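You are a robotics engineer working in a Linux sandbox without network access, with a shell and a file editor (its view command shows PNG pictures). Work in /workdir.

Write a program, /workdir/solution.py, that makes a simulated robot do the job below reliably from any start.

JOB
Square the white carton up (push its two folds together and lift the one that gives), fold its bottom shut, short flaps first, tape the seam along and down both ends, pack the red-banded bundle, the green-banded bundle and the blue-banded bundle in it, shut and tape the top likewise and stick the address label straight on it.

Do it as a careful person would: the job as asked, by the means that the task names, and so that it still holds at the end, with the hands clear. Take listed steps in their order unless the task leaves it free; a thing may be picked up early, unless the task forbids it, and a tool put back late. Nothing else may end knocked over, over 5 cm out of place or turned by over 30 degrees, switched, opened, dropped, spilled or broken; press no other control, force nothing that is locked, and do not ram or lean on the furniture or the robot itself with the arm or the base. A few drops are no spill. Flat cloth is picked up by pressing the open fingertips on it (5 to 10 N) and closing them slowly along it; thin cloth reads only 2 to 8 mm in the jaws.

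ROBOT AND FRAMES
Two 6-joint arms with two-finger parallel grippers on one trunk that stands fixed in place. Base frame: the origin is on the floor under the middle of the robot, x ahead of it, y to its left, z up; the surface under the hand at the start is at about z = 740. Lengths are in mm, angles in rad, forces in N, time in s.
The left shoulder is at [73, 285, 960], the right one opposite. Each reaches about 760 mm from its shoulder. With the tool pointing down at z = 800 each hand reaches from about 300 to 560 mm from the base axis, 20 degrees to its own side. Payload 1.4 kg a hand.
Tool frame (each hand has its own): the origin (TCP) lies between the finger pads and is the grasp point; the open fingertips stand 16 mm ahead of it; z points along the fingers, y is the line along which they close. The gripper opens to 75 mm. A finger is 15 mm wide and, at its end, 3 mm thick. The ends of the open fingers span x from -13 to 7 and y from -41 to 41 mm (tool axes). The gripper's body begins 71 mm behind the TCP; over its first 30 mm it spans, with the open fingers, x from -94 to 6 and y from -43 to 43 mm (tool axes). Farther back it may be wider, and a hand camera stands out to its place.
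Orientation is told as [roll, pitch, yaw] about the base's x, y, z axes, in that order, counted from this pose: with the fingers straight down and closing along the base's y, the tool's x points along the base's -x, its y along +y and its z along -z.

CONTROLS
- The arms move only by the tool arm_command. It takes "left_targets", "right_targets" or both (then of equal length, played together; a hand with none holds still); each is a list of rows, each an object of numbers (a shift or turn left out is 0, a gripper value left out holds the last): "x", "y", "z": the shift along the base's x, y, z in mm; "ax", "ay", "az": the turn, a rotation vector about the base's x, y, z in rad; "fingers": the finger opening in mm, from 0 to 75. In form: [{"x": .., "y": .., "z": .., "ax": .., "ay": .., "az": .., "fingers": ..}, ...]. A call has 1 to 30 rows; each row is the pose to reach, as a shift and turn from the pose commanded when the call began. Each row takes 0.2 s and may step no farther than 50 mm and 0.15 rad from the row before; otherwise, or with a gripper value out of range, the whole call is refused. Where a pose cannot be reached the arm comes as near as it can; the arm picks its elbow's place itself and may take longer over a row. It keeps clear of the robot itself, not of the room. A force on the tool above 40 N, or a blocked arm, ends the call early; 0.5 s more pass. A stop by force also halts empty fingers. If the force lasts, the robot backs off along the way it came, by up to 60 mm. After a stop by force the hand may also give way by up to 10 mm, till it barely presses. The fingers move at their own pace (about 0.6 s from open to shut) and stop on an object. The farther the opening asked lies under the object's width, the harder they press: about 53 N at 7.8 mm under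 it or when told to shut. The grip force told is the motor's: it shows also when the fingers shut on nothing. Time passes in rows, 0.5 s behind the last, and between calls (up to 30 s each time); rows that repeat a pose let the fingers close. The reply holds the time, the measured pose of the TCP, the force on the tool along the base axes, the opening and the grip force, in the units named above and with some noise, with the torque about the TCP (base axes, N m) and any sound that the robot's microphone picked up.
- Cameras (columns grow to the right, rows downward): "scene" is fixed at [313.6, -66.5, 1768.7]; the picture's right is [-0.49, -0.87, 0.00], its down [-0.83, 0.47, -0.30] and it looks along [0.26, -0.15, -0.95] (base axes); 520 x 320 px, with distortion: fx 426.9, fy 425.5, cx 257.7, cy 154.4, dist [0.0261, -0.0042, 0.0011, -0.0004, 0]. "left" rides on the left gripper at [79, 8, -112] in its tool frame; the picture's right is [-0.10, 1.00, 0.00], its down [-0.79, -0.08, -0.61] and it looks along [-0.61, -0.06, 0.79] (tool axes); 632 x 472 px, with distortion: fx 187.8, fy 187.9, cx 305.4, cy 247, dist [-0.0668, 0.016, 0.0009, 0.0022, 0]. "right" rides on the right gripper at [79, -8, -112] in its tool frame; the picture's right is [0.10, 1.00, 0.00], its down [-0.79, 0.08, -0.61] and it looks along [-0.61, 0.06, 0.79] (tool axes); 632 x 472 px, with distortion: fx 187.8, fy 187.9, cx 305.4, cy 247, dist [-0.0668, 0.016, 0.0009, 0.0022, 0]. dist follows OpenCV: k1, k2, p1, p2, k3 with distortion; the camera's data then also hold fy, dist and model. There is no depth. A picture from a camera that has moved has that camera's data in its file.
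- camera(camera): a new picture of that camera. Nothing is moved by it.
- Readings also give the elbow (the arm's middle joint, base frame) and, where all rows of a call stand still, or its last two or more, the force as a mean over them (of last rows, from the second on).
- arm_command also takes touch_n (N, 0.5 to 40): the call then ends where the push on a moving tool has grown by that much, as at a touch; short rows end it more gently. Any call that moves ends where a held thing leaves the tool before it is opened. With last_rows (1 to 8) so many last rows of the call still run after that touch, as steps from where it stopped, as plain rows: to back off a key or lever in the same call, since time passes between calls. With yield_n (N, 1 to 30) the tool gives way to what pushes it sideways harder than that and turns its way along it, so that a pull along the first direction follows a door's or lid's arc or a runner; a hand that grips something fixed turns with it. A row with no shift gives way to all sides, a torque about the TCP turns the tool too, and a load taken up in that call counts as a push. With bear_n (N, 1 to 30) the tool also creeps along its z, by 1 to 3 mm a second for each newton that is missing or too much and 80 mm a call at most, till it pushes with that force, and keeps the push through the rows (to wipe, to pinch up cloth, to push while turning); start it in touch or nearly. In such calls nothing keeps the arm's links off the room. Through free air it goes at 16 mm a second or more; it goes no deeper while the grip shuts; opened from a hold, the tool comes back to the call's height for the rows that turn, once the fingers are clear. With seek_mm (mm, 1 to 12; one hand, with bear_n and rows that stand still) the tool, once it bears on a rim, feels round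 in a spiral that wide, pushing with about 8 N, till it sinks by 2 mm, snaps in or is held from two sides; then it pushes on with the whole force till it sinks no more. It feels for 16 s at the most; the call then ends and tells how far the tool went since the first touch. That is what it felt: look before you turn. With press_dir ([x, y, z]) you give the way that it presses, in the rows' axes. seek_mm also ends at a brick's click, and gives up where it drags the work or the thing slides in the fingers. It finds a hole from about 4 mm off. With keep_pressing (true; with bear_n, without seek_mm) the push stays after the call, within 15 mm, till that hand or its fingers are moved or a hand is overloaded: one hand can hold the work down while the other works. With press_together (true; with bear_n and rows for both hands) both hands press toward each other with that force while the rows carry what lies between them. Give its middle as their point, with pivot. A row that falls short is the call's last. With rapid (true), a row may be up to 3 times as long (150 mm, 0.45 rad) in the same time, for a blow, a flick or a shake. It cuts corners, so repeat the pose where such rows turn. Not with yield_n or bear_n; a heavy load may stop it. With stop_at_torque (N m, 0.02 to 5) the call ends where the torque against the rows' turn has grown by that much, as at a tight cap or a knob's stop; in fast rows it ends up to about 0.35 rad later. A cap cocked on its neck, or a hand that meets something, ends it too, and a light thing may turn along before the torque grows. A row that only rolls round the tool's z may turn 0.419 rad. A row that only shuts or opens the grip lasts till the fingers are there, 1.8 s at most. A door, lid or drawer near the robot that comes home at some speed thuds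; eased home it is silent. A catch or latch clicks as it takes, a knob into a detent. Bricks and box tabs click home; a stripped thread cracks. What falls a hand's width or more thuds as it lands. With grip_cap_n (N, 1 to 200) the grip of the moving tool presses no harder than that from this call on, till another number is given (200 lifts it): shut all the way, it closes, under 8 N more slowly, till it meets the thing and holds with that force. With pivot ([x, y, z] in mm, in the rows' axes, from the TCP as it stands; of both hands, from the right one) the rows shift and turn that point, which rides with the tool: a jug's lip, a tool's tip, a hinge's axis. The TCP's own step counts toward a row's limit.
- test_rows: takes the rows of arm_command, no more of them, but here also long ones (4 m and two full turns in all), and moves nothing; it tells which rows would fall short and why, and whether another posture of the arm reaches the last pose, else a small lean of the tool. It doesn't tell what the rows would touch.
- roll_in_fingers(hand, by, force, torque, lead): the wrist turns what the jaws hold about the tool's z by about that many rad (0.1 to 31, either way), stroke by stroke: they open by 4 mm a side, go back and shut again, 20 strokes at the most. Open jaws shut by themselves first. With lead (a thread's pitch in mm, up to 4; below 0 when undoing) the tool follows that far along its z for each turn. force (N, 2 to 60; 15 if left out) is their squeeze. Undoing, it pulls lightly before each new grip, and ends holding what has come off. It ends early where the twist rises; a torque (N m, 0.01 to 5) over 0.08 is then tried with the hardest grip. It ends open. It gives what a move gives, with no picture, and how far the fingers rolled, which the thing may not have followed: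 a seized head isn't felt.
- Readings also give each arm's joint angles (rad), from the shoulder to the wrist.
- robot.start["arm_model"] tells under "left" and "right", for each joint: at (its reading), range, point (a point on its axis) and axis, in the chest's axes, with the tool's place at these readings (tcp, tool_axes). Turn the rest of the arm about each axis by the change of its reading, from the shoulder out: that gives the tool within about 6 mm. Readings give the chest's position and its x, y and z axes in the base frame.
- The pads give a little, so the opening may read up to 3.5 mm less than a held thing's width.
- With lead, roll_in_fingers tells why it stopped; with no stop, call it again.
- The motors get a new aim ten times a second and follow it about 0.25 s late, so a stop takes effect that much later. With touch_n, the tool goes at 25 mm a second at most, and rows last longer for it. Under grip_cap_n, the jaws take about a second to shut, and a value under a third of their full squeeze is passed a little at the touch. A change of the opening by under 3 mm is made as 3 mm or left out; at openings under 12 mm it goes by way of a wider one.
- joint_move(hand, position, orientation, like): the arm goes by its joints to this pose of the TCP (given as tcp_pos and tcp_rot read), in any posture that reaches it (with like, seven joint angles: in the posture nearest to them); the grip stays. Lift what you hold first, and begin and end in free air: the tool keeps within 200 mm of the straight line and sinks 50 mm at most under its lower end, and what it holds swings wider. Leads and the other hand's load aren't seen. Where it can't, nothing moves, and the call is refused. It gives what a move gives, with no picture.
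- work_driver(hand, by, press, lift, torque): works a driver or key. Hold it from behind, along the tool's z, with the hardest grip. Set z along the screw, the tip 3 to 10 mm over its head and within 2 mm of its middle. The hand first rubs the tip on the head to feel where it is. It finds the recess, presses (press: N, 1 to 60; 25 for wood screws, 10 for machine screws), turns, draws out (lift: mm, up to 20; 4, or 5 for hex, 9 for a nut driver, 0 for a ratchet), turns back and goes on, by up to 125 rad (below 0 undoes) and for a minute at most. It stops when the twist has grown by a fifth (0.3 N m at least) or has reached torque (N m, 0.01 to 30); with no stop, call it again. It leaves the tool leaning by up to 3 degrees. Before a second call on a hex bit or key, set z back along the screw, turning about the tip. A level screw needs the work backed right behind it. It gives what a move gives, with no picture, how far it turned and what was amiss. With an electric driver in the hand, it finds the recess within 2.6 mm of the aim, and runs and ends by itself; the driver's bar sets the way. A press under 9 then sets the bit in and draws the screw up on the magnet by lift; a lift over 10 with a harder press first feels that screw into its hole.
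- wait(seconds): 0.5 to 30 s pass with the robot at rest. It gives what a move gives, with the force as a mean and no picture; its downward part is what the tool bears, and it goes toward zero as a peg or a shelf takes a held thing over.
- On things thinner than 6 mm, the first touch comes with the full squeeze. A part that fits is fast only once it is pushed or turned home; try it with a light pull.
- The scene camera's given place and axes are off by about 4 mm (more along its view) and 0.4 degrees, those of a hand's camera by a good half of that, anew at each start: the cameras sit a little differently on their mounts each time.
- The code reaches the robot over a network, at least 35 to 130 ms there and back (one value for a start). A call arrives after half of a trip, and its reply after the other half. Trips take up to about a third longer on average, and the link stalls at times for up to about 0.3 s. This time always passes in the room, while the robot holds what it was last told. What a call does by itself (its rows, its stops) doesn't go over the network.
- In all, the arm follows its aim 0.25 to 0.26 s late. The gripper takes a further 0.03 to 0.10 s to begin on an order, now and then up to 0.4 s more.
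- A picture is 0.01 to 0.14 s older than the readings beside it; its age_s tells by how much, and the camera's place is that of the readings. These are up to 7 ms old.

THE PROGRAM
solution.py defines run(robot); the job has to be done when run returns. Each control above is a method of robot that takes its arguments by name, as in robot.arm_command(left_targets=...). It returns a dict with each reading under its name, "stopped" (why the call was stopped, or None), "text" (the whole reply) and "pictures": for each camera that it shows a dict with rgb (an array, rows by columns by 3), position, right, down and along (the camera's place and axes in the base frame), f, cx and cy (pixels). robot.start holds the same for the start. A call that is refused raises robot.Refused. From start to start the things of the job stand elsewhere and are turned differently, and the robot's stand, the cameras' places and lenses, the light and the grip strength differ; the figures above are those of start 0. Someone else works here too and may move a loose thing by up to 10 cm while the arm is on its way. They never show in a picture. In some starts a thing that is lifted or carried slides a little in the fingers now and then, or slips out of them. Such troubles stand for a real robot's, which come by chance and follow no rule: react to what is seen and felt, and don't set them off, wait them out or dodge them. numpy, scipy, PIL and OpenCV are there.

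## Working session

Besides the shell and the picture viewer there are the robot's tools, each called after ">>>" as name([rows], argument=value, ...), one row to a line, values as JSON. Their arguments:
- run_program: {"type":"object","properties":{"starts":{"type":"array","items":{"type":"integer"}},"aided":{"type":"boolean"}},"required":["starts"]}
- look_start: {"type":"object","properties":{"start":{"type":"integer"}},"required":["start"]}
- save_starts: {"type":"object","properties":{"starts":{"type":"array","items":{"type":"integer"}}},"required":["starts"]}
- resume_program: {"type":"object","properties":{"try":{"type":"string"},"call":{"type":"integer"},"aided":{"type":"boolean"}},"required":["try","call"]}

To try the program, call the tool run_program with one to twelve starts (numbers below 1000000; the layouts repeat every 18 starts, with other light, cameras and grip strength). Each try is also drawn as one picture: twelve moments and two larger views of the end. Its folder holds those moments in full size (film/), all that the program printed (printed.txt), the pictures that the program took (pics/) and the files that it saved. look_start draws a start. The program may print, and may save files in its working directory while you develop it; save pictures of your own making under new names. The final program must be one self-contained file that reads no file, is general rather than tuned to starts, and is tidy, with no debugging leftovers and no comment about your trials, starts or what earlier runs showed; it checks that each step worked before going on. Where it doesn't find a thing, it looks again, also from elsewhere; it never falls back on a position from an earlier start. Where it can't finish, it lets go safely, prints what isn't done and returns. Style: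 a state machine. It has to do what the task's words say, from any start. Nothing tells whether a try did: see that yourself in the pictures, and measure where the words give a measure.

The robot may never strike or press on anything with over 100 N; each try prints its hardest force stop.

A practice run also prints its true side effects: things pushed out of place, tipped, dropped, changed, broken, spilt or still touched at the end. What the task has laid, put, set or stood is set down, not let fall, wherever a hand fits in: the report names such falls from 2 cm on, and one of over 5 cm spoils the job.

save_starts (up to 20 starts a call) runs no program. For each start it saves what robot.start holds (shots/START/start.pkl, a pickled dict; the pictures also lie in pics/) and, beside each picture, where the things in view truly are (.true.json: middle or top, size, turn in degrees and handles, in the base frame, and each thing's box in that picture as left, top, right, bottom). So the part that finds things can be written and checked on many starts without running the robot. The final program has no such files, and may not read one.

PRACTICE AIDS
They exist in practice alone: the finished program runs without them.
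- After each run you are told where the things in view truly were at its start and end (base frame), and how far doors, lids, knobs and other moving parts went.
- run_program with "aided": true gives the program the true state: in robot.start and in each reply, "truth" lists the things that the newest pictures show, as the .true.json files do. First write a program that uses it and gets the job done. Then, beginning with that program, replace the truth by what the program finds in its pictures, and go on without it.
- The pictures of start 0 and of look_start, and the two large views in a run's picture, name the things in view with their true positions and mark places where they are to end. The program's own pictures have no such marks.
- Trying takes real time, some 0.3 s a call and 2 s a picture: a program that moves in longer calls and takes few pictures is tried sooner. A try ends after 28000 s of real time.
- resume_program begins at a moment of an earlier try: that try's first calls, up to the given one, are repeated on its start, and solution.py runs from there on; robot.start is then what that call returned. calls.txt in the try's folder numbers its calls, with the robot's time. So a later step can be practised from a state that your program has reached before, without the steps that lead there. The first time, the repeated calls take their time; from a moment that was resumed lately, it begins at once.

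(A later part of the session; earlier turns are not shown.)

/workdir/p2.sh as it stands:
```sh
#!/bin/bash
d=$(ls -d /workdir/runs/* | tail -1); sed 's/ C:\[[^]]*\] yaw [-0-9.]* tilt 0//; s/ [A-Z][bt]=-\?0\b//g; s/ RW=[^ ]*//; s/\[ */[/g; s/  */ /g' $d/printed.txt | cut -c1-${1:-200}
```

```bash
cd /workdir; cat src/c_see.py src/d_carton.py; cat mk.sh dry.py p3.sh
```

```text
# ---------------------------------------------------------------- seeing

class Shot:
    """A picture from a hand's camera, with the state of both arms when it was taken."""

    def __init__(self, body, arm, picture):
        self.arm, self.bent, self.rgb = arm, arm.bent(), picture['rgb']
        self.lens = (picture['f'], picture['fy'], picture['cx'], picture['cy'], *picture['dist'][:4])
        given = Pose(picture['position'], axes(picture['along'], x=np.array(picture['right'])))
        self.mount = arm.read.inverse() @ given
        self.arms = {one: (one.q.copy(), one.opening, one.load) for one in body.arms}

    def camera(self, errors=None):
        errors = self.arm.errors if errors is None else errors
        return (self.arm.true_pose(self.bent, errors) @ self.mount).nudged(errors[9:])

    def project(self, points, camera=None):
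        """Pixels of points; those behind or beside the camera come out far outside the picture."""
        fx, fy, cx, cy, k1, k2, p1, p2 = self.lens
        local = (camera or self.camera()).local(points)
        depth = np.maximum(local[..., 2], 0.2 * norm(local) + 1e-6)
        u, v = local[..., 0] / depth, local[..., 1] / depth
        r2 = u * u + v * v
        gain = 1 + k1 * r2 + k2 * r2 * r2 + 1e4 * (depth > local[..., 2])
        return np.stack([fx * (u * gain + 2 * p1 * u * v + p2 * (r2 + 2 * u * u)) + cx,
                         fy * (v * gain + p1 * (r2 + 2 * v * v) + 2 * p2 * u * v) + cy], -1)

    def inside(self, pixels, border=4):
        size = np.array(self.rgb.shape[1::-1])
        return ((pixels > border) & (pixels < size - 1 - border)).all(-1)

    def sees(self, points, blocks=(), slack=0.0):
        """Which points lie in the picture with neither the robot nor one of the blocks in front."""
        camera = self.camera()
        seen = self.inside(self.project(points, camera))
        rays = points[seen] - camera.p
        length = norm(rays)
        rays = rays / length[:, None]
        free = np.ones(len(rays), bool)
        for arm, (q, opening, load) in self.arms.items():
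            centres, radii = arm.balls(q, opening, load)
            centres = centres - camera.p
            keep = norm(centres) > radii + 30
            centres, radii = centres[keep], radii[keep] + (5 if arm is self.arm else 7 + slack)
            along = rays @ centres.T
            across = (centres ** 2).sum(-1) - along ** 2
            free &= ~((across < radii ** 2) & (along > 0) & (along < length[:, None] + radii)).any(-1)
        for thing in (SHELF, *blocks):
            origin, way = thing.pose.local(camera.p), rays @ thing.pose.R + 1e-9
            a, b = (-thing.half - origin) / way, (thing.half - origin) / way
            enter, leave = np.minimum(a, b).max(-1), np.maximum(a, b).min(-1)
            free &= ~((enter < leave) & (leave > 0) & (enter < length - 4))
        seen[seen] = free
        return seen


def sample(image, pixels):
    return map_coordinates(image, [pixels[..., 1], pixels[..., 0]], order=1, mode='nearest')


def blurred(image, sigma):
    return cv2.GaussianBlur(image.astype(np.float32), (0, 0), sigma)


class Outline:
    """Points on the edges of bright faces, each with the way along its edge and the way out of its face."""

    def __init__(self, edges, spacing=5.0, trim=5.0):
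        points, along, out, index = [], [], [], []
        for k, (a, b, outward) in enumerate(edges):
            a, b = np.array(a, float), np.array(b, float)
            length = norm(b - a)
            for t in np.linspace(trim, length - trim, max(2, int(length / spacing))):
                points.append(a + (b - a) * t / length)
                along.append((b - a) / length)
                out.append(outward)
                index.append(k)
        self.points, self.along, self.out, self.index = map(np.array, (points, along, out, index))

    def pixels(self, shot, pose, camera):
        """Where the points show, and the outward normals of their edges in the picture."""
        at, ahead, beside = (shot.project(pose.at(self.points + d), camera) for d in (0, self.along, self.out))
        normal = unit((ahead - at)[:, ::-1] * [1, -1] + 1e-9)
        return at, normal * np.sign(((beside - at) * normal).sum(-1))[:, None]


def find_edges(image, at, normal, radius, least):
    """The steepest fall of the image along each normal, within a radius: places, and which were found."""
    steps = np.arange(-radius, radius + 0.01, 0.25)
    line = at[:, None] + steps[:, None] * normal[:, None]
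    fall = sample(image, line - 0.75 * normal[:, None]) - sample(image, line + 0.75 * normal[:, None])
    peak, top = fall.argmax(1), fall.max(1)
    weight = np.clip(fall - 0.7 * top[:, None], 0, None) * (np.abs(steps - steps[peak][:, None]) < 2)
    offset = (weight * steps).sum(1) / (weight.sum(1) + 1e-9)
    return at + offset[:, None] * normal, (top > least) & (peak > 0) & (peak < len(steps) - 1)


def whiteness(shot):
    return shot.rgb.min(-1)


def sight_line(shot, outline, pose):
    """Lays an outline on a picture whose camera may be some degrees off; gives the edge points found."""
    camera, coarse, fine = shot.camera(), blurred(whiteness(shot), 2.0), blurred(whiteness(shot), 0.6)
    seen = shot.sees(pose.at(outline.points), slack=15)

    def contrast(change):
        at, normal = outline.pixels(shot, pose, camera.nudged(change))
        fall = np.clip(sample(coarse, at - 3 * normal) - sample(coarse, at + 3 * normal), -20, 60)
        return fall[seen & shot.inside(at)].sum()

    tilts = np.arange(-7.2, 7.3, 1.2)
    change = np.array(max(((0, 0, 0, a, b, c) for a in tilts for b in tilts for c in (-5, -2.5, 0, 2.5, 5)),
                          key=contrast))
    for radius in (8, 5, 3, 2):
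        at, normal = outline.pixels(shot, pose, camera.nudged(change))
        found, good = find_edges(fine, at, normal, radius, 14)
        good &= seen & shot.inside(at)
        if good.sum() < 40:
            return None
        points, found, normal = pose.at(outline.points[good]), found[good], normal[good]

        def misfit(x):
            return ((shot.project(points, camera.nudged(x)) - found) * normal).sum(-1)

        change = solve(misfit, change, [15] * 3 + [3] * 3, max(0.4, radius / 6), 4)[0]
    if np.median(np.abs(misfit(change))) > 0.5 or good.sum() < 0.5 * seen.sum():
        return None
    return outline.points[good], found, normal


def calibrate(sightings, pose):
    """Finds the errors of the arms, and the pose of the flat carton, from its outline in many pictures."""
    arms = list({shot.arm: None for shot, _ in sightings})

    def placed(x):
        return pose.nudged([x[0], x[1], 0, 0, 0, x[2]])

    def misfit(x):
        parts = []
        for shot, (points, found, normal) in sightings:
            first = 3 + 15 * arms.index(shot.arm)
            camera = shot.camera(x[first:first + 15])
            parts.append(((shot.project(placed(x).at(points[::2]), camera) - found[::2]) * normal[::2]).sum(-1))
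        return np.concatenate(parts)

    spread = [1.5] * 6 + [6, 4, 2] + [2.5] * 3 + [0.2] * 3
    x = np.zeros(3 + 15 * len(arms))
    x = solve(misfit, x, np.array([40, 40, 8] + spread * len(arms)) / 1.5, 0.4, 9)[0]
    for k, arm in enumerate(arms):
        arm.errors = x[3 + 15 * k:18 + 15 * k]
    return placed(x), np.median(np.abs(misfit(x)))


def flat_outline():
    """The upper faces of the flat carton's flaps; x runs from its left fold to the right, y to its top."""
    def height(x):
        return 6.3 + 5.2 * min(x + 185, 150) / 150

    edges = []
    for side in (1, -1):
        for x0, x1, end in ((-183, -38, 123.5), (-32.4, 183, 127.2)):
            edges += [((x0, side * end, height(x0)), (x1, side * end, height(x1)), side * Y),
                      ((x0, side * 51, height(x0)), (x0, side * end, height(x0)), -X),
                      ((x1, side * 51, height(x1)), (x1, side * end, height(x1)), X)]
    return Outline(edges)


# ---------------------------------------------------------------- the carton

HALF = np.array([110.0, 75.0, 50.5])    # inner half sizes; x along the seam, z toward the top flaps
BOARD, FLAP = 3.0, 77.0
SIDES = {'left': -X, 'right': X, 'front': Y, 'back': -Y}
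SHORT, LONG = ('left', 'right'), ('front', 'back')
TOP, BOTTOM = 1, -1


def half_width(side):
    return HALF[1] if side in SHORT else HALF[0]


class Carton:
    """The opened carton: its pose, how far it is out of square, and how far each flap is folded in."""

    def __init__(self, pose, skew=0.0, angles=None):
        self.pose, self.skew = pose, skew
        self.angles = {(side, end): 0.0 for side in SIDES for end in (TOP, BOTTOM)} | (angles or {})

    def at(self, pose):
        return Carton(pose, self.skew, self.angles)

    def folded(self, angles):
        return Carton(self.pose, self.skew, self.angles | angles)

    def wall(self, side, end=TOP):
        """The frame in the middle of a wall's inner face: y toward one end, z outward."""
        n, leaning = SIDES[side], about(Z, self.skew) @ SIDES[side]
        middle, out = (n * HALF[0], leaning) if side in SHORT else (leaning * HALF[1], n)
        return self.pose @ Pose(middle, axes(out, y=end * Z))

    def flap(self, side, end, angle=None):
        """The frame in the middle of a flap's crease: y toward its free edge, z out of its outer face."""
        angle = self.angles[side, end] if angle is None else angle
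        return self.wall(side, end) @ Pose([0, 46.5 if side in SHORT else 50.5, 0], about(X, -angle))

    def blocks(self):
        parts = {}
        for side in SIDES:
            width = half_width(side)
            parts[f'carton {side} wall'] = block(self.wall(side), (-width, -50.5, 0), (width, 50.5, BOARD))
            for end in (TOP, BOTTOM):
                parts[f'carton {side} flap {end}'] = block(self.flap(side, end), (3 - width, 0, 0), (width - 3, FLAP, BOARD))
        return parts
#!/bin/bash
python3 /workdir/mk.py "$@"
"""dry.py RUN CALL | shots/N : runs solution.py on an ideal kinematic robot, to catch slips in the code"""
import sys,glob,pickle,os,runpy,numpy as np
from scipy.spatial.transform import Rotation as Rot
def log(d):
    out=[]; f=open(d+'/log.pkl','rb')
    while True:
        try: out.append(pickle.load(f))
        except EOFError: return out
U=np.diag([-1.,1,-1])
class Mock:
    class Refused(Exception): pass
    def __init__(s,start):
        s.start=start; s.r=dict(start); s.r['stopped']=None; s.r['text']=''; s.pics=pickle.load(open('/workdir/shots/1/start.pkl','rb'))
        s.P={h:(np.array(start[h+'_tcp_pos'],float),Rot.from_euler('xyz',start[h+'_tcp_rot']).as_matrix()@U) for h in('left','right')}
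    def arm_command(s,left_targets=None,right_targets=None,**kw):
        for h,T in(('left',left_targets),('right',right_targets)):
            if not T: continue
            assert len(T)<=30; p0,R0=s.P[h]; pl,Rl=p0,R0
            for t in T:
                p=p0+[t.get(k,0) for k in 'xyz']; R=Rot.from_rotvec([t.get(k,0) for k in('ax','ay','az')]).as_matrix()@R0
                assert np.linalg.norm(p-pl)<=50 and Rot.from_matrix(R@Rl.T).magnitude()<=.15,('step',np.linalg.norm(p-pl),Rot.from_matrix(R@Rl.T).magnitude()); pl,Rl=p,R
                if 'fingers' in t: s.r[h+'_opening']=t['fingers']
            s.P[h]=(p,R); s.r[h+'_tcp_pos']=list(p); s.r[h+'_tcp_rot']=list(Rot.from_matrix(R@U).as_euler('xyz'))
        return dict(s.r)
    def wait(s,seconds): return dict(s.r)
    def test_rows(s,**k): return dict(text='')
    def camera(s,camera):
        pic=dict(s.pics['pictures'][camera])
        if camera!='scene':
            p0=np.array(s.pics[camera+'_tcp_pos']); R0=Rot.from_euler('xyz',s.pics[camera+'_tcp_rot']).as_matrix()@U; p,R=s.P[camera]
            pic['position']=p+R@R0.T@(pic['position']-p0)
            for k in('right','down','along'): pic[k]=R@R0.T@pic[k]
        return {**s.r,'pictures':{camera:pic}}
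if __name__=='__main__':
    a=sys.argv[1]
    if a.startswith('shots'):
        import json
        st=pickle.load(open(a+'/start.pkl','rb')); st['truth']=[t for f in glob.glob(a+'/pics/*.true.json') for t in json.load(open(f))['things']]
    else:
        d=sorted(glob.glob(f'/workdir/runs/{a}*'))[-1]; L=log(d); import re; m=re.findall(r'^BASE = (\d+)',open(d+'/solution.py').read(),re.M); n=int(sys.argv[2])-(int(m[-1]) if m else 0); st={}; T={}
        for l in L[:n+1]:
            st.update(l); T={k:v for k,v in T.items() if 'white carton' not in k or not l.get('truth')}; T.update({t['name']:t for t in l.get('truth') or []})
        st['truth']=list(T.values())
    os.environ['DRY']='1'; os.makedirs('/tmp/dry',exist_ok=True); os.chdir('/tmp/dry'); os.system('rm -f /tmp/dry/*')
    runpy.run_path('/workdir/solution.py')['run'](Mock(st))
#!/bin/bash
/workdir/p2.sh ${1:-150} | tr '\n' '~' | sed 's/~ \([lr] \|extra\)/ \1/g; s/ xz -\?0.00 zz -\?1.00//g; s/F\[[^]]*\]//g' | tr '~' '\n' | grep -v '^ *$'
```

```bash
cd /workdir; cat src/dbg.py src/x_lib.py src/x_pinch.py
```

```text
import pickle, time, os

import pickle, time
np.set_printoptions(precision=2, suppress=True, linewidth=200)
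TRUTH = {}
_note = Body.note
def note(self, reply):
    self.reply = reply
    self.calls = getattr(self, 'calls', -1) + 1
    with open('log.pkl', 'ab') as f: pickle.dump({k: v for k, v in reply.items() if k not in ('pictures', 'arm_model')}, f)
    for t in reply.get('truth') or []: TRUTH[t['name']] = t
    if reply.get('stopped'): print("STOP", BASE + self.calls, reply['stopped'][:150])
    for k in reply:
        if 'out of reach' in k: print("SHORT", BASE + self.calls, k[:5], reply[k])
    if reply.get('sound') or 'sound' in reply.get('text', ''): print("SOUND", BASE + self.calls, [l for l in reply['text'].split('\n') if 'sound' in l])
    return _note(self, reply)
Body.note = note
def snap(b, arm, name=None):
    if arm == 'scene':
        pic = b.note(b.robot.camera(camera='scene'))['pictures']['scene']
        cv2.imwrite(name + '.png', pic['rgb'][..., ::-1]); return
    s = Shot(b, arm, b.note(b.robot.camera(camera=arm.name))['pictures'][arm.name])
    if name:
        cv2.imwrite(name + '.png', s.rgb[..., ::-1]); keep(s, name, b)
    return s
def keep(s, name, b):
    pickle.dump(dict(arm=s.arm.name, bent=s.bent, rgb=s.rgb, lens=s.lens, mount=(s.mount.p, s.mount.R), arms={a.name: v for a, v in s.arms.items()},
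                     errors={a.name: a.errors for a in b.arms}, truth=b.reply.get('truth')), open(name + '.pkl', 'wb'))
def tr(b, keys=('carton',)):
    out = []
    for t in b.reply.get('truth') or []:
        n = t['name']
        if not any(k in n for k in keys) or 'leaflet' in n: continue
        s = ''.join(w[0] for w in n.replace('white carton', '').split()).upper() or 'C'
        if 'flap' in n: s = n.split()[2][0].upper() + n.split()[3][0]
        if 'now' in t: out.append(f"{s}={t['now']:.0f}" + (f"@{[int(x) for x in t['pivot']]}".replace(' ', '') if 'wall' in n else ''))
        elif 'inside' not in n: out.append(f"{s}:{[int(x) for x in t.get('centre', t.get('top'))]} yaw {t.get('yaw')} tilt {t.get('tilt')}")
    return ' '.join(sorted(out))
def st(b, arm, F=None, tag='', keys=('carton',), point=TIP):
    F = F or Pose(); p = arm.true_pose()
    print(f"[{BASE + b.calls}]{tag} {arm.name[0]} {F.local(p.at(point))} off{(p.at(point) - arm.aim.pose.at(point)) @ F.R} F{-arm.force @ F.R} o{arm.opening:.0f}", tr(b, keys))
def true_flat():
    lw, bw = TRUTH['white carton left wall'], TRUTH['white carton back wall']
    x = unit((np.array(bw['pivot']) - lw['pivot']) * [1, 1, 0]); c = np.array(bw['pivot']) - 185.3 * x
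    return flat_pose(c[0], c[1], math.atan2(x[1], x[0]))
def true_things(b):
    for n, t in TRUTH.items():
        if 'size' in t and 'centre' in t and 'carton inside' not in n:
            size = list(t['size']); c = np.array(t['centre'])
            if 'label' in n: size = [130, 170, 150]; c[2] = 740
            b.things[n] = Block(Pose(c, about(Z, t['yaw'] * DEG)), size)
def tip_pose(F, tip, z, x=None, y=None):
    R = F.R @ axes(np.array(z, float), x=None if x is None else np.array(x, float), y=None if y is None else np.array(y, float))
    return Pose(F.at(tip) - R @ TIP, R)
def start1(b):
    b.right.errors = np.array([0.88, -0.78, 0.09, -0.8, 0.99, 2.87, -1.74, 1.15, -0.88, -2.78, 0.1, -2.47, -0.21, -0.18, -0.07])
    b.left.errors = np.array([-0.31, -1.2, 1.45, 0.33, 0.23, -4.14, 1.8, -1.2, -1.83, -1.26, 0.16, 1.21, 0.04, -0.01, 0.1])
    for a in b.arms: b.rebase(a)
    T = flat_pose(627, 207, math.atan2(-0.702, -0.712))
    b.things['wall'] = block(T, (-200, -2000, -800), (0, 2000, 2000))
    true_things(b)
    return T
def look_flat(b, arm, C, name=None):
    s = snap(b, arm, name); m = sight_line(s, flat_outline(), C)
    if m is None: print('no sight'); return C
    x = solve(lambda x: ((s.project(C.nudged(x).at(m[0])) - m[1]) * m[2]).sum(-1), np.zeros(6), [20, 20, 1.5, .3, .3, 5], 0.5, 6)[0]
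    print('seen', x); return C.nudged(x)
def best(b, arm, poses, cost=0, **kw):
    P = Pose([p.p for p in poses], [p.R for p in poses]); r = b.rate(arm, P, touching=True, **kw); i = int((r - cost).argmax())
    print('best', arm.name, i, 'of', len(poses), 'rate %.2f' % r[i]); return poses[i]
def why(b, arm, pose, **kw):
    q, room = arm.reach(pose); out = {'room': round(float(room), 2)}
    names = list(b.things) + ['arm']
    for n in names:
        c = float(b.clearance(arm, q, ignore=tuple(m for m in names if m != n), touching=True, **kw))
        base = float(b.clearance(arm, q, ignore=tuple(names), touching=True, **kw))
        if c < base - 1e-6 and c < 20: out[n] = round(c)
    out['base'] = round(base); print('why', arm.name, out, np.round(q, 2))
import base64, zlib
BASE, STATE = 0, None
def plain(o, top=False):
    if isinstance(o, Arm) and not top: return ('@arm', o.name)
    if isinstance(o, (Body, np.random.Generator)) and not top: return ('@body',)
    if o is SHELF: return ('@shelf',)
    if type(o).__name__ in globals() and hasattr(o, '__dict__') and isinstance(globals()[type(o).__name__], type):
        return ('@', type(o).__name__, {k: plain(v) for k, v in o.__dict__.items() if k not in ('robot', 'reply', 'random', 'rgb')})
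    if isinstance(o, dict): return ('@d', [(plain(k), plain(v)) for k, v in o.items()])
    if isinstance(o, list): return [plain(v) for v in o]
    if isinstance(o, tuple): return ('@t', [plain(v) for v in o])
    return o
def unplain(o, b):
    if isinstance(o, list): return [unplain(v, b) for v in o]
    if not isinstance(o, tuple): return o
    if o[0] == '@arm': return getattr(b, o[1])
    if o[0] == '@body': return b
    if o[0] == '@shelf': return SHELF
    if o[0] == '@t': return tuple(unplain(v, b) for v in o[1])
    if o[0] == '@d': return {unplain(k, b): unplain(v, b) for k, v in o[1]}
    c = globals()[o[1]]; x = c.__new__(c); x.__dict__.update({k: unplain(v, b) for k, v in o[2].items()}); return x
MEMO = {}
def dump(b, after=True):
    if after: b._kept = [plain(a, True) for a in b.arms]
    arms = [plain(a, True) for a in b.arms]
    for a, k in zip(arms, getattr(b, '_kept', arms)): a[2].update({n: k[2][n] for n in ('aim', 'sent', 'trim')})
    with open('state.pkl', 'ab') as f:
        pickle.dump((BASE + b.calls, pickle.dumps(dict(arms=arms, things=plain(b.things), memo=plain(MEMO), truth=TRUTH))), f)
def restore(b):
    s = pickle.loads(zlib.decompress(base64.b64decode(STATE)))
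    for a, d in zip(b.arms, s['arms']): a.__dict__.update(unplain(d, b).__dict__)
    b.things = unplain(s['things'], b); MEMO.update(unplain(s['memo'], b)); TRUTH.update({**s['truth'], **TRUTH}); dump(b)
    if DRY: b.robot.P = {a.name: (a.sent.p, a.sent.R) for a in b.arms}
def _wrap(f):
    def g(self, *a, **k):
        dump(self, False); r = f(self, *a, **k); dump(self); return r
    return g
Body.play = _wrap(Body.play)
def true_box(b):
    K = Carton(Pose()); A, B = [], []
    now = {t['name']: t for t in b.reply.get('truth') or []}
    th = [t['now'] if 'back' not in n else 180 - t['now'] for T in (now, TRUTH) for n, t in T.items() if 'wall' in n and 'now' in t]
    K.skew = (90 - th[0]) * DEG
    for side in SIDES:
        t = now.get(f'white carton {side} wall')
        if t: A.append(K.wall(side).at([0, 0, 1.5])); B.append(t['centre'])
        for end, e in ((1, 'top'), (-1, 'bottom')):
            t = TRUTH.get(f'white carton {side} {e} flap')
            if t: K.angles[side, end] = t['now'] * DEG
            if t and t['name'] in now: A.append(K.flap(side, end).at([0, 38.5, 1.5])); B.append(t['centre'])
    A, B = np.array(A), np.array(B); R = Rotation.align_vectors(B - B.mean(0), A - A.mean(0))[0].as_matrix()
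    K.pose = Pose(B.mean(0) - R @ A.mean(0), R); K.fit = np.abs(K.pose.at(A) - B).max(); K.n = len(A); put(b, K); return K
def put(b, K):
    b.things.pop('carton', None); b.things.update(K.blocks())
def show_box(b, tag=''):
    K = true_box(b); P = K.pose; th = [t['now'] if 'back' not in t['name'] else 180 - t['now'] for t in b.reply['truth'] if 'wall' in t['name'] and 'now' in t]
    seen = {t['name'] for t in b.reply['truth']}
    fl = ' '.join(f"{s[0].upper()}{'t' if e > 0 else 'b'}{a / DEG:.0f}" + ('' if f"white carton {s} {'top' if e > 0 else 'bottom'} flap" in seen else '?') for (s, e), a in K.angles.items() if abs(a) > 1.5 * DEG)
    print(f"[{BASE + b.calls}]{tag} box {np.round(P.p)} yaw {yaw_of(P) / DEG:.0f} xz {P.R[2, 0]:.2f} zz {P.R[2, 2]:.2f} th {90 - K.skew / DEG:.0f} {fl}" + (f" fit {K.fit:.0f}" if K.fit > 2.5 else '') + (f" n={K.n}" if K.n < 4 else '')); return K
def brief(b, arm, F=None, point=TIP):
    F = F or Pose(); p = arm.true_pose()
    print(f"   {arm.name[0]} {np.round(F.local(p.at(point)))} off{np.round((p.at(point) - arm.aim.pose.at(point)) @ F.R)} F{np.round(-arm.force @ F.R)}")
DRY = 'DRY' in os.environ
EDGE = np.array([7.0, 0, 16])
def wall(): return TRUTH['white carton left wall']['now']
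def edge_pose(C, side, tilt, lean=0.0, gap=0.0):
    z = np.array([-side * math.tan(tilt), lean, -1]); R = C.R @ axes(z, x=-side * X)
    return Pose(C.at([side * (185 + gap), 0, 15 * math.sin(tilt) + 3 * abs(lean)]) - R @ EDGE, R)
def fold_poses(b, arm, K, side, end, angles, r=60, places=(-35, 0, 35), steepest=0.75, **kw):
    spots, scores = [], []; was = dict(K.angles)
    for phi in angles:
        K.angles[side, end] = phi * DEG
        if kw.get('both'): K.angles[kw['both'], end] = phi * DEG
        put(b, K); f = K.flap(side, end, phi * DEG)
        opts = [f.at([s, r, 6]) for s in places]; spots.append((opts, f))
        steep = np.clip(steepest + (TURNS[:, :, 2] @ f.R[:, 2]), 0, None) + kw.get('cost', 0)
        scores.append([b.fitness(arm, p, opening=0, ignore=kw.get('ignore', ())) - steep for p in opts])
    K.angles = was; put(b, K)
    res = [b.sequence([s[k] for s in scores]) for k in range(len(places))]; k = int(np.argmax([r[1] for r in res])); print('fold', [round(float(r[1]), 2) for r in res])
    return [(Pose(o[k] - Rm @ TIP, Rm), f) for (o, f), Rm in zip(spots, res[k][0])]
def level(P):
    """nearest pose that stands level"""
    R = P.R.copy(); k = int(np.abs(R[2]).argmax()); up = np.sign(R[2, k]) * R[:, k]
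    return Pose(P.p, turn(np.cross(up, Z)) @ R)
def lathe(b, K, goal, angle, spot, force=8):
    L, R = b.left, b.right; start = K.pose; n = int(abs(angle) / (16 * DEG)) + 1; height = TABLE + 165
    end = Pose(goal.p, goal.R @ about(X, -angle)); path = [start]
    for t in np.linspace(0, 1, n + 1):
        P = start.toward(end, t); P = Pose([P.p[0], P.p[1], height], P.R @ about(X, t * angle)); path.append(P)
    path.append(goal)
    O = [(a, r) for a in (0, 12, -12, 25, -25, 40, -40) for r in range(0, 360, 15)]
    grips = [tip_pose(Pose(R=about(X, r * DEG)), about(X, -r * DEG) @ (spot + [-113 - 7 * abs(math.sin(a * DEG)), 0, 0]), (math.cos(a * DEG), 0, math.sin(a * DEG)), y=Y) for a, r in O]
    G = Pose([g.p for g in grips], [g.R for g in grips]); sl, sr = [], []
    for P in path:
        K.pose = P; put(b, K); sl.append(b.rate(L, P @ G, opening=44, touching=True, ignore=('arm',)))
        sr.append(b.fitness(R, P.at(spot + [116, 0, 0]), opening=0, ignore=('arm',)) - np.clip(0.6 + TURNS[:, :, 2] @ P.R[:, 0], 0, None))
    sl = np.min(sl, 0) - np.array([abs(a) / 200 for a, r in O]); g = grips[int(sl.argmax())]; turns, worst = b.sequence(sr, stiff=2); print('lathe', sl.max(), O[int(sl.argmax())], worst, turns[0][:, 2] @ start.R, turns[-1][:, 2] @ goal.R)
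    K.pose = start; put(b, K)
    PL = [P @ g for P in path]; PR = [Pose(P.at(spot + [116, 0, 0]) - T @ TIP, T) for P, T in zip(path, turns)]; xs = [P.R[:, 0] for P in path]
    b.travel(R, PR[0] + 22 * xs[0], 0); b.travel(L, PL[0] + -22 * xs[0], 44)
    b.follow({L: [Step(PL[0] + -2 * xs[0])], R: [Step(PR[0] + 2 * xs[0])]}, 40); show_box(b, 'near')
    def step(k, F, d=0): return {L: Step(PL[k] + d * Z, F * xs[k]), R: Step(PR[k] + d * Z, -F * xs[k])}
    def go(*steps, speed=100): b.follow({a: [s[a] for s in steps] for a in b.arms}, speed); F = show_box(b).pose; brief(b, L, F); brief(b, R, F)
    go(step(0, force), speed=40); go(step(1, force)); [go(step(k, force), speed=70) for k in range(2, len(path) - 1)]
    go(step(-1, force, 10), step(-1, force, -2), speed=50); go(step(-1, 0), speed=40)
    b.follow({L: [Step(PL[-1] + -25 * xs[-1])], R: [Step(PR[-1] + 25 * xs[-1])]}, 60); return show_box(b, 'done')
def pinches(K, flaps, depth=10, steps=8):
    """Tool poses in the carton's frame that take a flap by an edge."""
    out, names = [], []
    for side, end in flaps:
        f = K.at(Pose()).flap(side, end); w = (HALF[1] if SIDES[side][0] else HALF[0]) - 3
        spots = [((s * (w - 18), FLAP - depth), -Y) for s in np.linspace(-1, 1, 7)] + [((s * (w - depth), r), -s * X) for s in (1, -1) for r in (45, 60)]
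        for (s, r), inward in spots:
            for a in range(-75, 76, steps):
                for sg in (1, -1):
                    R = axes(about(Z, a * DEG) @ inward, y=sg * Z)
                    out.append(f @ Pose(np.array([s, r, 1.5]) - R @ [-3, 0, 4], R)); names.append((side, end, round(s), r, 'free' if inward[1] else 'side', a, sg))
    return Pose([p.p for p in out], [p.R for p in out]), names
def lying(x, y, yaw): return Pose([x, y, TABLE + 78], about(Z, yaw * DEG) @ about(X, -90 * DEG))
def s2(x, y, yaw): return Pose([x, y, TABLE + 127.5], about(Z, yaw * DEG) @ about(X, math.pi))
def box_balls(K):
    pts = []
    for B in K.blocks().values():
        pts += [B.pose.at([a, c, 0]) for a in np.linspace(-1, 1, int(B.half[0] / 22) + 1) * (B.half[0] - 4) for c in np.array([-1, 1]) * (B.half[1] - 4)]
    return np.array(pts)
def grip_scores(b, arm, K, P, G, names, **kw):
    was = K.pose; K.pose = P; put(b, K); own = np.array([f'carton {n[0]} flap {n[1]}' for n in names]); r = np.zeros(len(names))
    for o in set(own): r[own == o] = b.rate(arm, P @ G[own == o], opening=24, touching=True, ignore=('arm', o))
    K.pose = was; put(b, K); return r
def drop(b, K): [b.things.pop(n, None) for n in K.blocks()]
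def plan_hold(b, K, flaps, goals, arms, cost=0.0):
    G, names = pinches(K, flaps); opts = []; goals = Pose([g.p for g in goals], [g.R for g in goals])
    for arm in arms:
        put(b, K); r0 = np.minimum(b.rate(arm, K.pose @ G, opening=24, touching=True, ignore=('carton',)), hand_room(K.at(Pose()), G, 24) / 8); keep = np.argsort(-r0)[:50]; drop(b, K)
        E = goals[:, None] @ G[keep]
        r = np.minimum(np.minimum(arm.reach(E)[1], arm.reach(E + 50 * Z)[1]) / 0.25, 1); r = np.minimum(r, r0[keep]) + 0.2 * (r + r0[keep]) - np.reshape(cost, (-1, 1))
        i, j = np.unravel_index(np.argsort(-r, axis=None)[:60], r.shape)
        r = np.minimum(r[i, j], 1.4 * b.rate(arm, E[i, j], opening=24, touching=True, ignore=('arm',))); k = r.argmax(); opts.append((r[k], arm, keep[j[k]], goals[i[k]]))
    r, arm, k, goal = max(opts, key=lambda o: o[0]); print('hold', arm.name, names[k], round(r, 2), goal.p, round(yaw_of(goal) / DEG)); put(b, K)
    return arm, G[k], goal
def take(b, K, arm, g):
    P = K.pose @ g; b.travel(arm, P + -45 * P.R[:, 2], 30); b.settle(arm); b.move(arm, P, speed=50); b.grip(arm, 0); print('o', arm.opening)
def bring(b, K, arm, g, goal, swing=True):
    K2 = K if DRY else show_box(b, 'grip'); drop(b, K)
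    pts = arm.true_pose().local(box_balls(K2)); arm.load = np.c_[pts, np.full(len(pts), 5.0)]
    b.shift(arm, 30 * Z, speed=60); show_box(b, 'up'); drop(b, K); E = goal @ g
    if swing: b.travel(arm, E + 30 * Z, pace=0.7)
    else: b.move(arm, E + 30 * Z)
    show_box(b, 'there'); drop(b, K)
    b.move(arm, E, speed=40); show_box(b, 'down'); brief(b, arm); b.grip(arm, 30); arm.load = np.zeros((0, 4)); b.shift(arm, -45 * E.R[:, 2], speed=60)
    if DRY: K = K.at(goal); put(b, K); return K
    return show_box(b, 'free')
def hand_room(K, G, opening, skip=None):
    B = hand_balls(opening); c = G.at(B[:, :3])
    return np.min([(t.distance(c) - B[:, 3]).min(-1) for n, t in K.blocks().items() if n != skip], 0)
```

```bash
cd /workdir; cat src/x_iron.py src/x_flip.py src/x_gun.py; sed -n 1,200p src/x_fold.py | grep -n "def " 
```

```text
def stack(P): return Pose([p.p for p in P], [p.R for p in P])
def bar_point(sg): return np.array([-40, sg * 65.0, -58])
def bar_pose(spot, way, sg, pitch=10, roll=0):
    """The lower finger's ridge (sg: the side of the tool's y that is down) on a spot, the fingers pointing along way."""
    R = axes(way * math.cos(pitch * DEG) - Z * math.sin(pitch * DEG), y=-sg * Z) @ about(Z, roll * DEG)
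    return Pose(spot - R @ bar_point(sg), R)
HEEL_TIP, HEEL_WAY = np.array([-12.0, 0, 15]), unit([81.0, 0, 80])
def heel_pose(spot, way, slope, back, yaw=0, roll=0):
    """The heel of the shut fingers on a spot, back mm behind their tips; they point along way and rise by slope."""
    d = about(Z, yaw * DEG) @ way * math.cos(slope * DEG) + Z * math.sin(slope * DEG)
    R = axes(d, x=Z) @ about(Z, roll * DEG) @ axes(HEEL_WAY, x=X).T
    pt = HEEL_TIP - back * HEEL_WAY + Y * np.sign(-R[2, 1]) * (3 + 0.22 * back) * min(1, abs(roll) / 15)
    return Pose(spot - R @ pt, R), pt

SHORT_PLAN = [(0, 18, 3), (0, 18, 6.5), (12, 17, 7.5), (25, 15, 8), (40, 12, 7.5), (55, 8, 7), (70, 3, 6.5), (85, -4, 6.5), (97, -14, 6.5), (106, -22, 6.5)]
def short_iron(b, K, arm, side, end, back=35):
    way = -K.wall(side, end).R[:, 2]; opts = []; drop(b, K)
    def steps(yaw, roll, s):
        out = []
        for phi, slope, V in SHORT_PLAN:
            P, pt = heel_pose(K.flap(side, end, phi * DEG).at([s, FLAP, BOARD]) - 8 * Z, way, slope, back, yaw, roll)
            out.append(Step(P, V * (0.15 * way - Z), 0, pt))
        return out
    walls = [t for n, t in K.blocks().items() if side not in n and ('flap' not in n or n.endswith(f' {end}'))]; B = hand_balls(0)
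    for yaw in (-30, -20, -10, 0, 10, 20, 30):
        for roll in (-45, -30, -15, 0, 15, 30, 45):
            for s in (-25, 0, 25):
                P = stack([x.pose for x in steps(yaw, roll, s)]); c = P.at(B[:, :3]); room = min((t.distance(c) - B[:, 3]).min() for t in walls)
                opts.append((min(b.rate(arm, P, opening=0, ignore=('arm',)).min(), room / 15) - abs(roll) / 300 - abs(yaw) / 200 - abs(s) / 300, yaw, roll, s))
    r, yaw, roll, s = max(opts); print('iron', arm.name, side, round(r, 2), yaw, roll, s); put(b, K); S = steps(yaw, roll, s)
    b.travel(arm, S[0].pose + 28 * Z, 0); b.settle(arm); extra = 0
    for x, p in zip(S, SHORT_PLAN):
        b.follow({arm: [Step(x.pose, x.push - extra * Z, 0, x.point)]}, 60); K2 = show_box(b, p[0]); brief(b, arm, K.wall(side, end) @ Pose([0, 46.5, 0]), x.point)
        if p[0] > 20: extra = np.clip(extra + 0.1 * (arm.true_pose().at(x.point) - x.pose.at(x.point))[2], -3, 3); print('      extra %.1f' % extra)
    b.follow({arm: [Step(S[-3].pose), Step(S[-6].pose + 25 * Z)]}, 80)
    if DRY: K = K.folded({(side, end): 56 * DEG}); put(b, K); return K
    return show_box(b, 'free')
def drive(b, arm, steps, F, tags, gain=0.1, first=3):
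    extra = 0
    for k, (x, tag) in enumerate(zip(steps, tags)):
        b.follow({arm: [Step(x.pose, x.push - extra * Z, x.fingers, x.point)]}, 60); show_box(b, tag); brief(b, arm, F, x.point)
        if k >= first: extra = np.clip(extra + gain * (arm.true_pose().at(x.point) - x.pose.at(x.point))[2], -3, 3); print('      extra %.1f' % extra)
def ridge(scores):
    """One column for each row, next to the last row's, such that the scores stay high; and the lowest of them."""
    cost, came, columns = 0.0, [], np.arange(scores.shape[1])
    moves = np.abs(columns[:, None] - columns)
    for row in scores:
        total = cost + np.where(moves > 1, 1e9, 0.02 * moves)
        came.append(total.argmin(1))
        cost = total.min(1) + (1 - row) ** 4
    path = [int(cost.argmin())]
    for back in came[:0:-1]:
        path.append(back[path[-1]])
    return path[::-1], scores[np.arange(len(path)), path[::-1]].min()
def flip(b, K, goal, squeeze=6.0, height=12.0):
    L, R = b.left, b.right; sx = np.sign(K.pose.R[1, 0]); spot = height * Z; corners = np.array([(0, y, z) for y in (-78, 78) for z in (-54, 128)]) - spot
    def path(way):
        start, end, out = K.pose @ Pose(spot), goal @ Pose(spot, about(X, -way * math.pi)), []
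        for part in np.r_[0, np.linspace(0, 1, 13), 1]:
            P = start.toward(end, part) @ Pose(R=about(X, way * part * math.pi)); P.p[2] = TABLE - (corners @ P.R[2]).min(); out.append(P)
        for k in range(1, 14): out[k] = out[k] + (22 if k < 13 else 15) * Z
        return stack(out)
    drop(b, K); opts = []; leans = np.arange(-30, 31, 7.5) * DEG
    for way in (1, -1):
        P = path(way)
        for r in range(0, 360, 15):
            turns = about(X, r * DEG) @ axes(-sx * X, y=Y) @ about(Y, leans); G = Pose((sx * (113 + 9 * np.abs(np.sin(leans))))[:, None] * X - turns @ (TIP - 3 * X), turns)
            scores = b.rate(L, P[:, None] @ G, opening=40, ignore=('arm',)) - np.abs(leans) / 3
            if scores.max(1).min() > -0.3: chosen, worst = ridge(scores); opts.append((worst, way, r, G[chosen], leans[chosen]))
    score, way, r, G, lean = max(opts, key=lambda o: o[0]); lean = np.round(lean / DEG); P = path(way); ts = sx * P.R[:, :, 0]; ends = P.p - 115 * ts
    sr = np.min([b.fitness(R, e, opening=0, ignore=('arm',)) for e in ends[[0, 4, 7, 10, 14]]], 0) - 2 * np.clip(0.85 - TURNS[:, :, 2] @ ts[7], 0, None)
    sr -= np.clip(10 - hand_room(Carton(Pose(ends[0] + 117 * ts[0], P.R[0])), Pose(ends[0] - TURNS @ TIP - 10 * ts[0], TURNS), 0), 0, None) / 10
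    T = TURNS[sr.argmax()]; print('flip', round(score, 2), way, r, lean, round(sr.max(), 2), T[:, 2], T[:, 0]); put(b, K)
    if DRY: drop(b, K); [why(b, L, P[k] @ G[k], opening=40) for k in (0, 4, 7, 10, 14)]; put(b, K)
    def step(k, F, gap=0): return {L: Step(P[k] @ G[k] + gap * ts[k], -F * ts[k], 40), R: Step(Pose(ends[k] - gap * ts[k] - T @ TIP, T), F * ts[k], 0)}
    def go(*steps, speed=70): b.follow({a: [s[a] for s in steps] for a in b.arms}, speed); F = show_box(b).pose; brief(b, L, F); brief(b, R, F)
    for a in (R, L): b.travel(a, step(0, 0, 20)[a].pose, step(0, 0)[a].fingers); b.settle(a)
    go(step(0, 0, 2), speed=40); go(step(0, 3), speed=40); go(step(0, squeeze), speed=40); go(step(1, squeeze))
    for k in range(2, 14, 2): go(step(k, squeeze), step(k + 1, squeeze))
    go(step(14, squeeze), speed=40); go(step(14, 0), speed=40); go(step(14, 0, 30))
    if DRY: K = K.at(goal); put(b, K); return K
    return show_box(b, 'done')
ROLLER, ROLLER_R = np.array([108.0, -59, 0]), 12.5
GUN_BALLS = np.array([(26 * math.cos(a), 26 * math.sin(a), 0, 30) for a in np.arange(6) * math.pi / 3] + [(110, -62, z, 13) for z in (-16, 0, 16)] + [(70, -35, z, 18) for z in (-12, 12)]
                     + [(x, -24, 0, 16) for x in range(-70, -181, -22)], float)
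def true_gun():
    t = TRUTH['red tape gun']; return Pose(t['centre'], about(Z, t['yaw'] * DEG)) @ Pose([31.4, 6.2, 0])
def gun_grip(x=-90, tilt=0.0, depth=4, flip=1):
    R = about(Y, -tilt * DEG) @ axes(-Z, x=X if flip else -X); return Pose(np.array([x, -24, 0]) + depth * R[:, 2], R)
def gun_pose(centre, t, alpha):
    """the roller's centre, the way of travel, and the handle's angle above it"""
    a = alpha * DEG; x = -(math.cos(a) * t + math.sin(a) * Z); y = -math.sin(a) * t + math.cos(a) * Z; R = np.column_stack([x, y, np.cross(x, y)])
    return Pose(centre - R @ ROLLER, R)
def look_at(b, arm, spot, eye, wide=25):
    """a pose from which the camera, near eye, sees the spot"""
    cam = np.array([79, 8 * arm.side, -112.]); view = unit([-0.1, 0, 1]); eyes = eye + np.random.default_rng(0).normal(0, wide, (12, 3)); P = []
    for e in eyes:
        ok = TURNS[(TURNS @ view) @ unit(spot - e) > 0.96]; P.append((e - ok @ cam, ok))
    P = Pose(np.vstack([p[0] for p in P]), np.vstack([p[1] for p in P])); r = b.rate(arm, P); print('look', round(r.max(), 2)); return P[int((r + 0.1 * P.R[:, 2, 0]).argmax())]
def gun_truth(b):
    for t in b.reply.get('truth') or []:
        if 'tape' in t['name']: print('    ', {k: v for k, v in t.items() if k not in ('box',)})
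def ring(radius, z, count=40):
    spots = [np.array([math.cos(a), math.sin(a), 0]) for a in np.arange(count + 1) * 2 * math.pi / count]
    return [(radius * a + z * Z, radius * b + z * Z, unit(a + b)) for a, b in zip(spots, spots[1:])]
def redness(shot):
    rgb = shot.rgb.astype(np.float32); return rgb[..., 0] - 1.4 * rgb[..., 1]
def refine(shot, image, outline, pose, prior, radii=(10, 6, 3, 2), least=12, seen=None):
    camera, change = shot.camera(), np.zeros(6); image = blurred(image, 0.8)
    for radius in radii:
        at, normal = outline.pixels(shot, pose.nudged(change), camera)
        found, good = find_edges(image, at, normal, radius, least); good &= shot.inside(at) & (True if seen is None else seen)
        if good.sum() < 10: return pose, 0, 9
        def misfit(x): return ((shot.project(pose.nudged(x).at(outline.points[good]), camera) - found[good]) * normal[good]).sum(-1)
        change = solve(misfit, change, prior, max(0.5, radius / 5), 4)[0]
    return pose.nudged(change), good.mean(), np.median(np.abs(misfit(change)))
HUB = Outline(ring(38, 26), 10, 1)
def tape(b, K, g, pics=False):
    L, R = b.left, b.right; pt = g.local(ROLLER); t = K.pose.R[:, 0] * np.sign(K.pose.R[1, 0]); F = Pose(K.pose.p + 53.5 * Z, axes(Z, x=t)); y = F.R[:, 1]; d = np.zeros(3)
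    def G(s, h, a): return gun_pose(F.at(d + [s, 0, h]), t, a) @ g
    def go(*rows):
        b.follow({R: [Step(G(s, h, a), ft * t - fz * Z, point=pt) for s, h, a, ft, fz in rows]}, 45); K2 = true_box(b); print(BASE + b.calls, rows[-1], np.round(F.local(K2.pose.p)), end=''); brief(b, R, F, pt)
        return F.local(R.true_pose().at(pt))
    go((-140, -48, 85, 0, 0)); b.settle(R); go((-125.5, -48, 85, 3, 0)); p = go((-125.5, -48, 85, 6.5, 0), (-125.5, -48, 85, 6.5, 0)); d[0] = 0 if DRY else np.clip(p[0] + 125.5, -8, 8)
    go((-125.5, -16, 85, 6, -1)); go((-127, -16, 85, 0, 0), (-131, 19, 85, 0, -1), (-104, 19, 82, 0, 0)); p = go((-104, 12.5, 82, 0, 3), (-104, 12.5, 82, 0, 6)); d[2] = 0 if DRY else np.clip(p[2] - 12.5, -8, 8)
    go((-65, 12.5, 82, 1, 6)); go((-25, 12.5, 82, 1, 6))
    b.move(L, L.aim.pose, speed=60); b.shift(L, 70 * Z + 40 * t); park(b); show_box(b)
    go((20, 12.5, 60, 1, 6)); go((65, 12.5, 38, 1, 6)); go((104, 12.5, 18, 1, 6)); go((106, 15, 18, 0, 0), (133, 17, 10, 0, 0), (133, -24, 0, 0, 0)); b.settle(R); MEMO['d'] = d
    near(b, K, g)
def near(b, K, g):
    L, R = b.left, b.right; pt = g.local(ROLLER); t = K.pose.R[:, 0] * np.sign(K.pose.R[1, 0]); F = Pose(K.pose.p + 53.5 * Z, axes(Z, x=t)); d = MEMO['d']
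    def G(s, h, a): return gun_pose(F.at(d + [s, 0, h]), t, a) @ g
    def go(*rows):
        b.follow({R: [Step(G(s, h, a), ft * t - fz * Z, point=pt) for s, h, a, ft, fz in rows]}, 45); K2 = true_box(b); print(BASE + b.calls, rows[-1], np.round(F.local(K2.pose.p)), end=''); brief(b, R, F, pt)
    qs = [R.reach(G(*x))[0] for x in ((126, -24, 0), (126, -66, 0), (126, -66, 32))]; qs += [R.order(q, R.torques(q, -6 * t, pt)) for q in qs]; opts = []; down = TURNS[TURNS[:, 2, 2] < -0.4]; push = -9 * Z + 2.5 * t
    for s in (40, 65, 85):
        for k in (-55, 55):
            P = Pose(F.at([s, k, 0]) - down @ TIP, down); r = b.rate(L, P, opening=0, touching=True, ignore=('arm',)); ok = np.flatnonzero(r > 0.4)
            if not len(ok): continue
            q = L.reach(P[ok])[0]; q = np.array([q, [L.order(x, L.torques(x, push, TIP)) for x in q]]); r = b.clearance(L, q, opening=0, ignore=('carton',), other_q=qs).min(0); opts.append((r.max(), s, k, P[ok][int(r.argmax())]))
    r, s, k, P = max(opts, key=lambda o: o[0]); print('press', round(r, 2), s, k, P.R[:, 2] @ F.R)
    b.travel(L, P + 25 * Z, 0); b.settle(L); b.move(L, P, push=-4 * Z, speed=60); brief(b, L, F); b.move(L, P, push=push, speed=60); brief(b, L, F)
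    go((125.5, -24, 0, -2.5, 0)); go((125.5, -24, 0, -6, 0)); go((125.5, -66, 0, -6, 1)); snap(b, L, 'l0')
    for a in (12, 22, 28, 34): go((125.5, -66, a, -5, 0))
    go((125.5, -66, 32, 0, 0), (150, -66, 20, 0, 0)); snap(b, L, 'l1')
    b.move(L, P, speed=60); b.shift(L, 60 * Z); park(b); show_box(b)
1:def pinch_fold(b, K, side, end, arms, top=50, press=3):
14:def push_plan(b, arm, K, side, end, angles, both, r=58, opening=0, s=0):
24:def absorb(b, arm, gain=0.7):
27:def push_pair(b, K, sides, end, angles, r=58, moment=350, places=(0, 0)):
37:def home(b, arm): b.travel(arm, Pose([330, 150 if arm is b.left else -420, 1010], READ_UPRIGHT))
38:def park(b): b.travel(b.left, Pose([380, 260, 1210], axes([1, -0.3, -0.6], x=-Z)))
39:def fork_pose(K, side, end, turn_, s, height, opening, gap=1.0):
43:def crease(b, K, arm, side, end):
60:def carry_fold(b, K, arm, side, end, goal, top=75, press=3):
```

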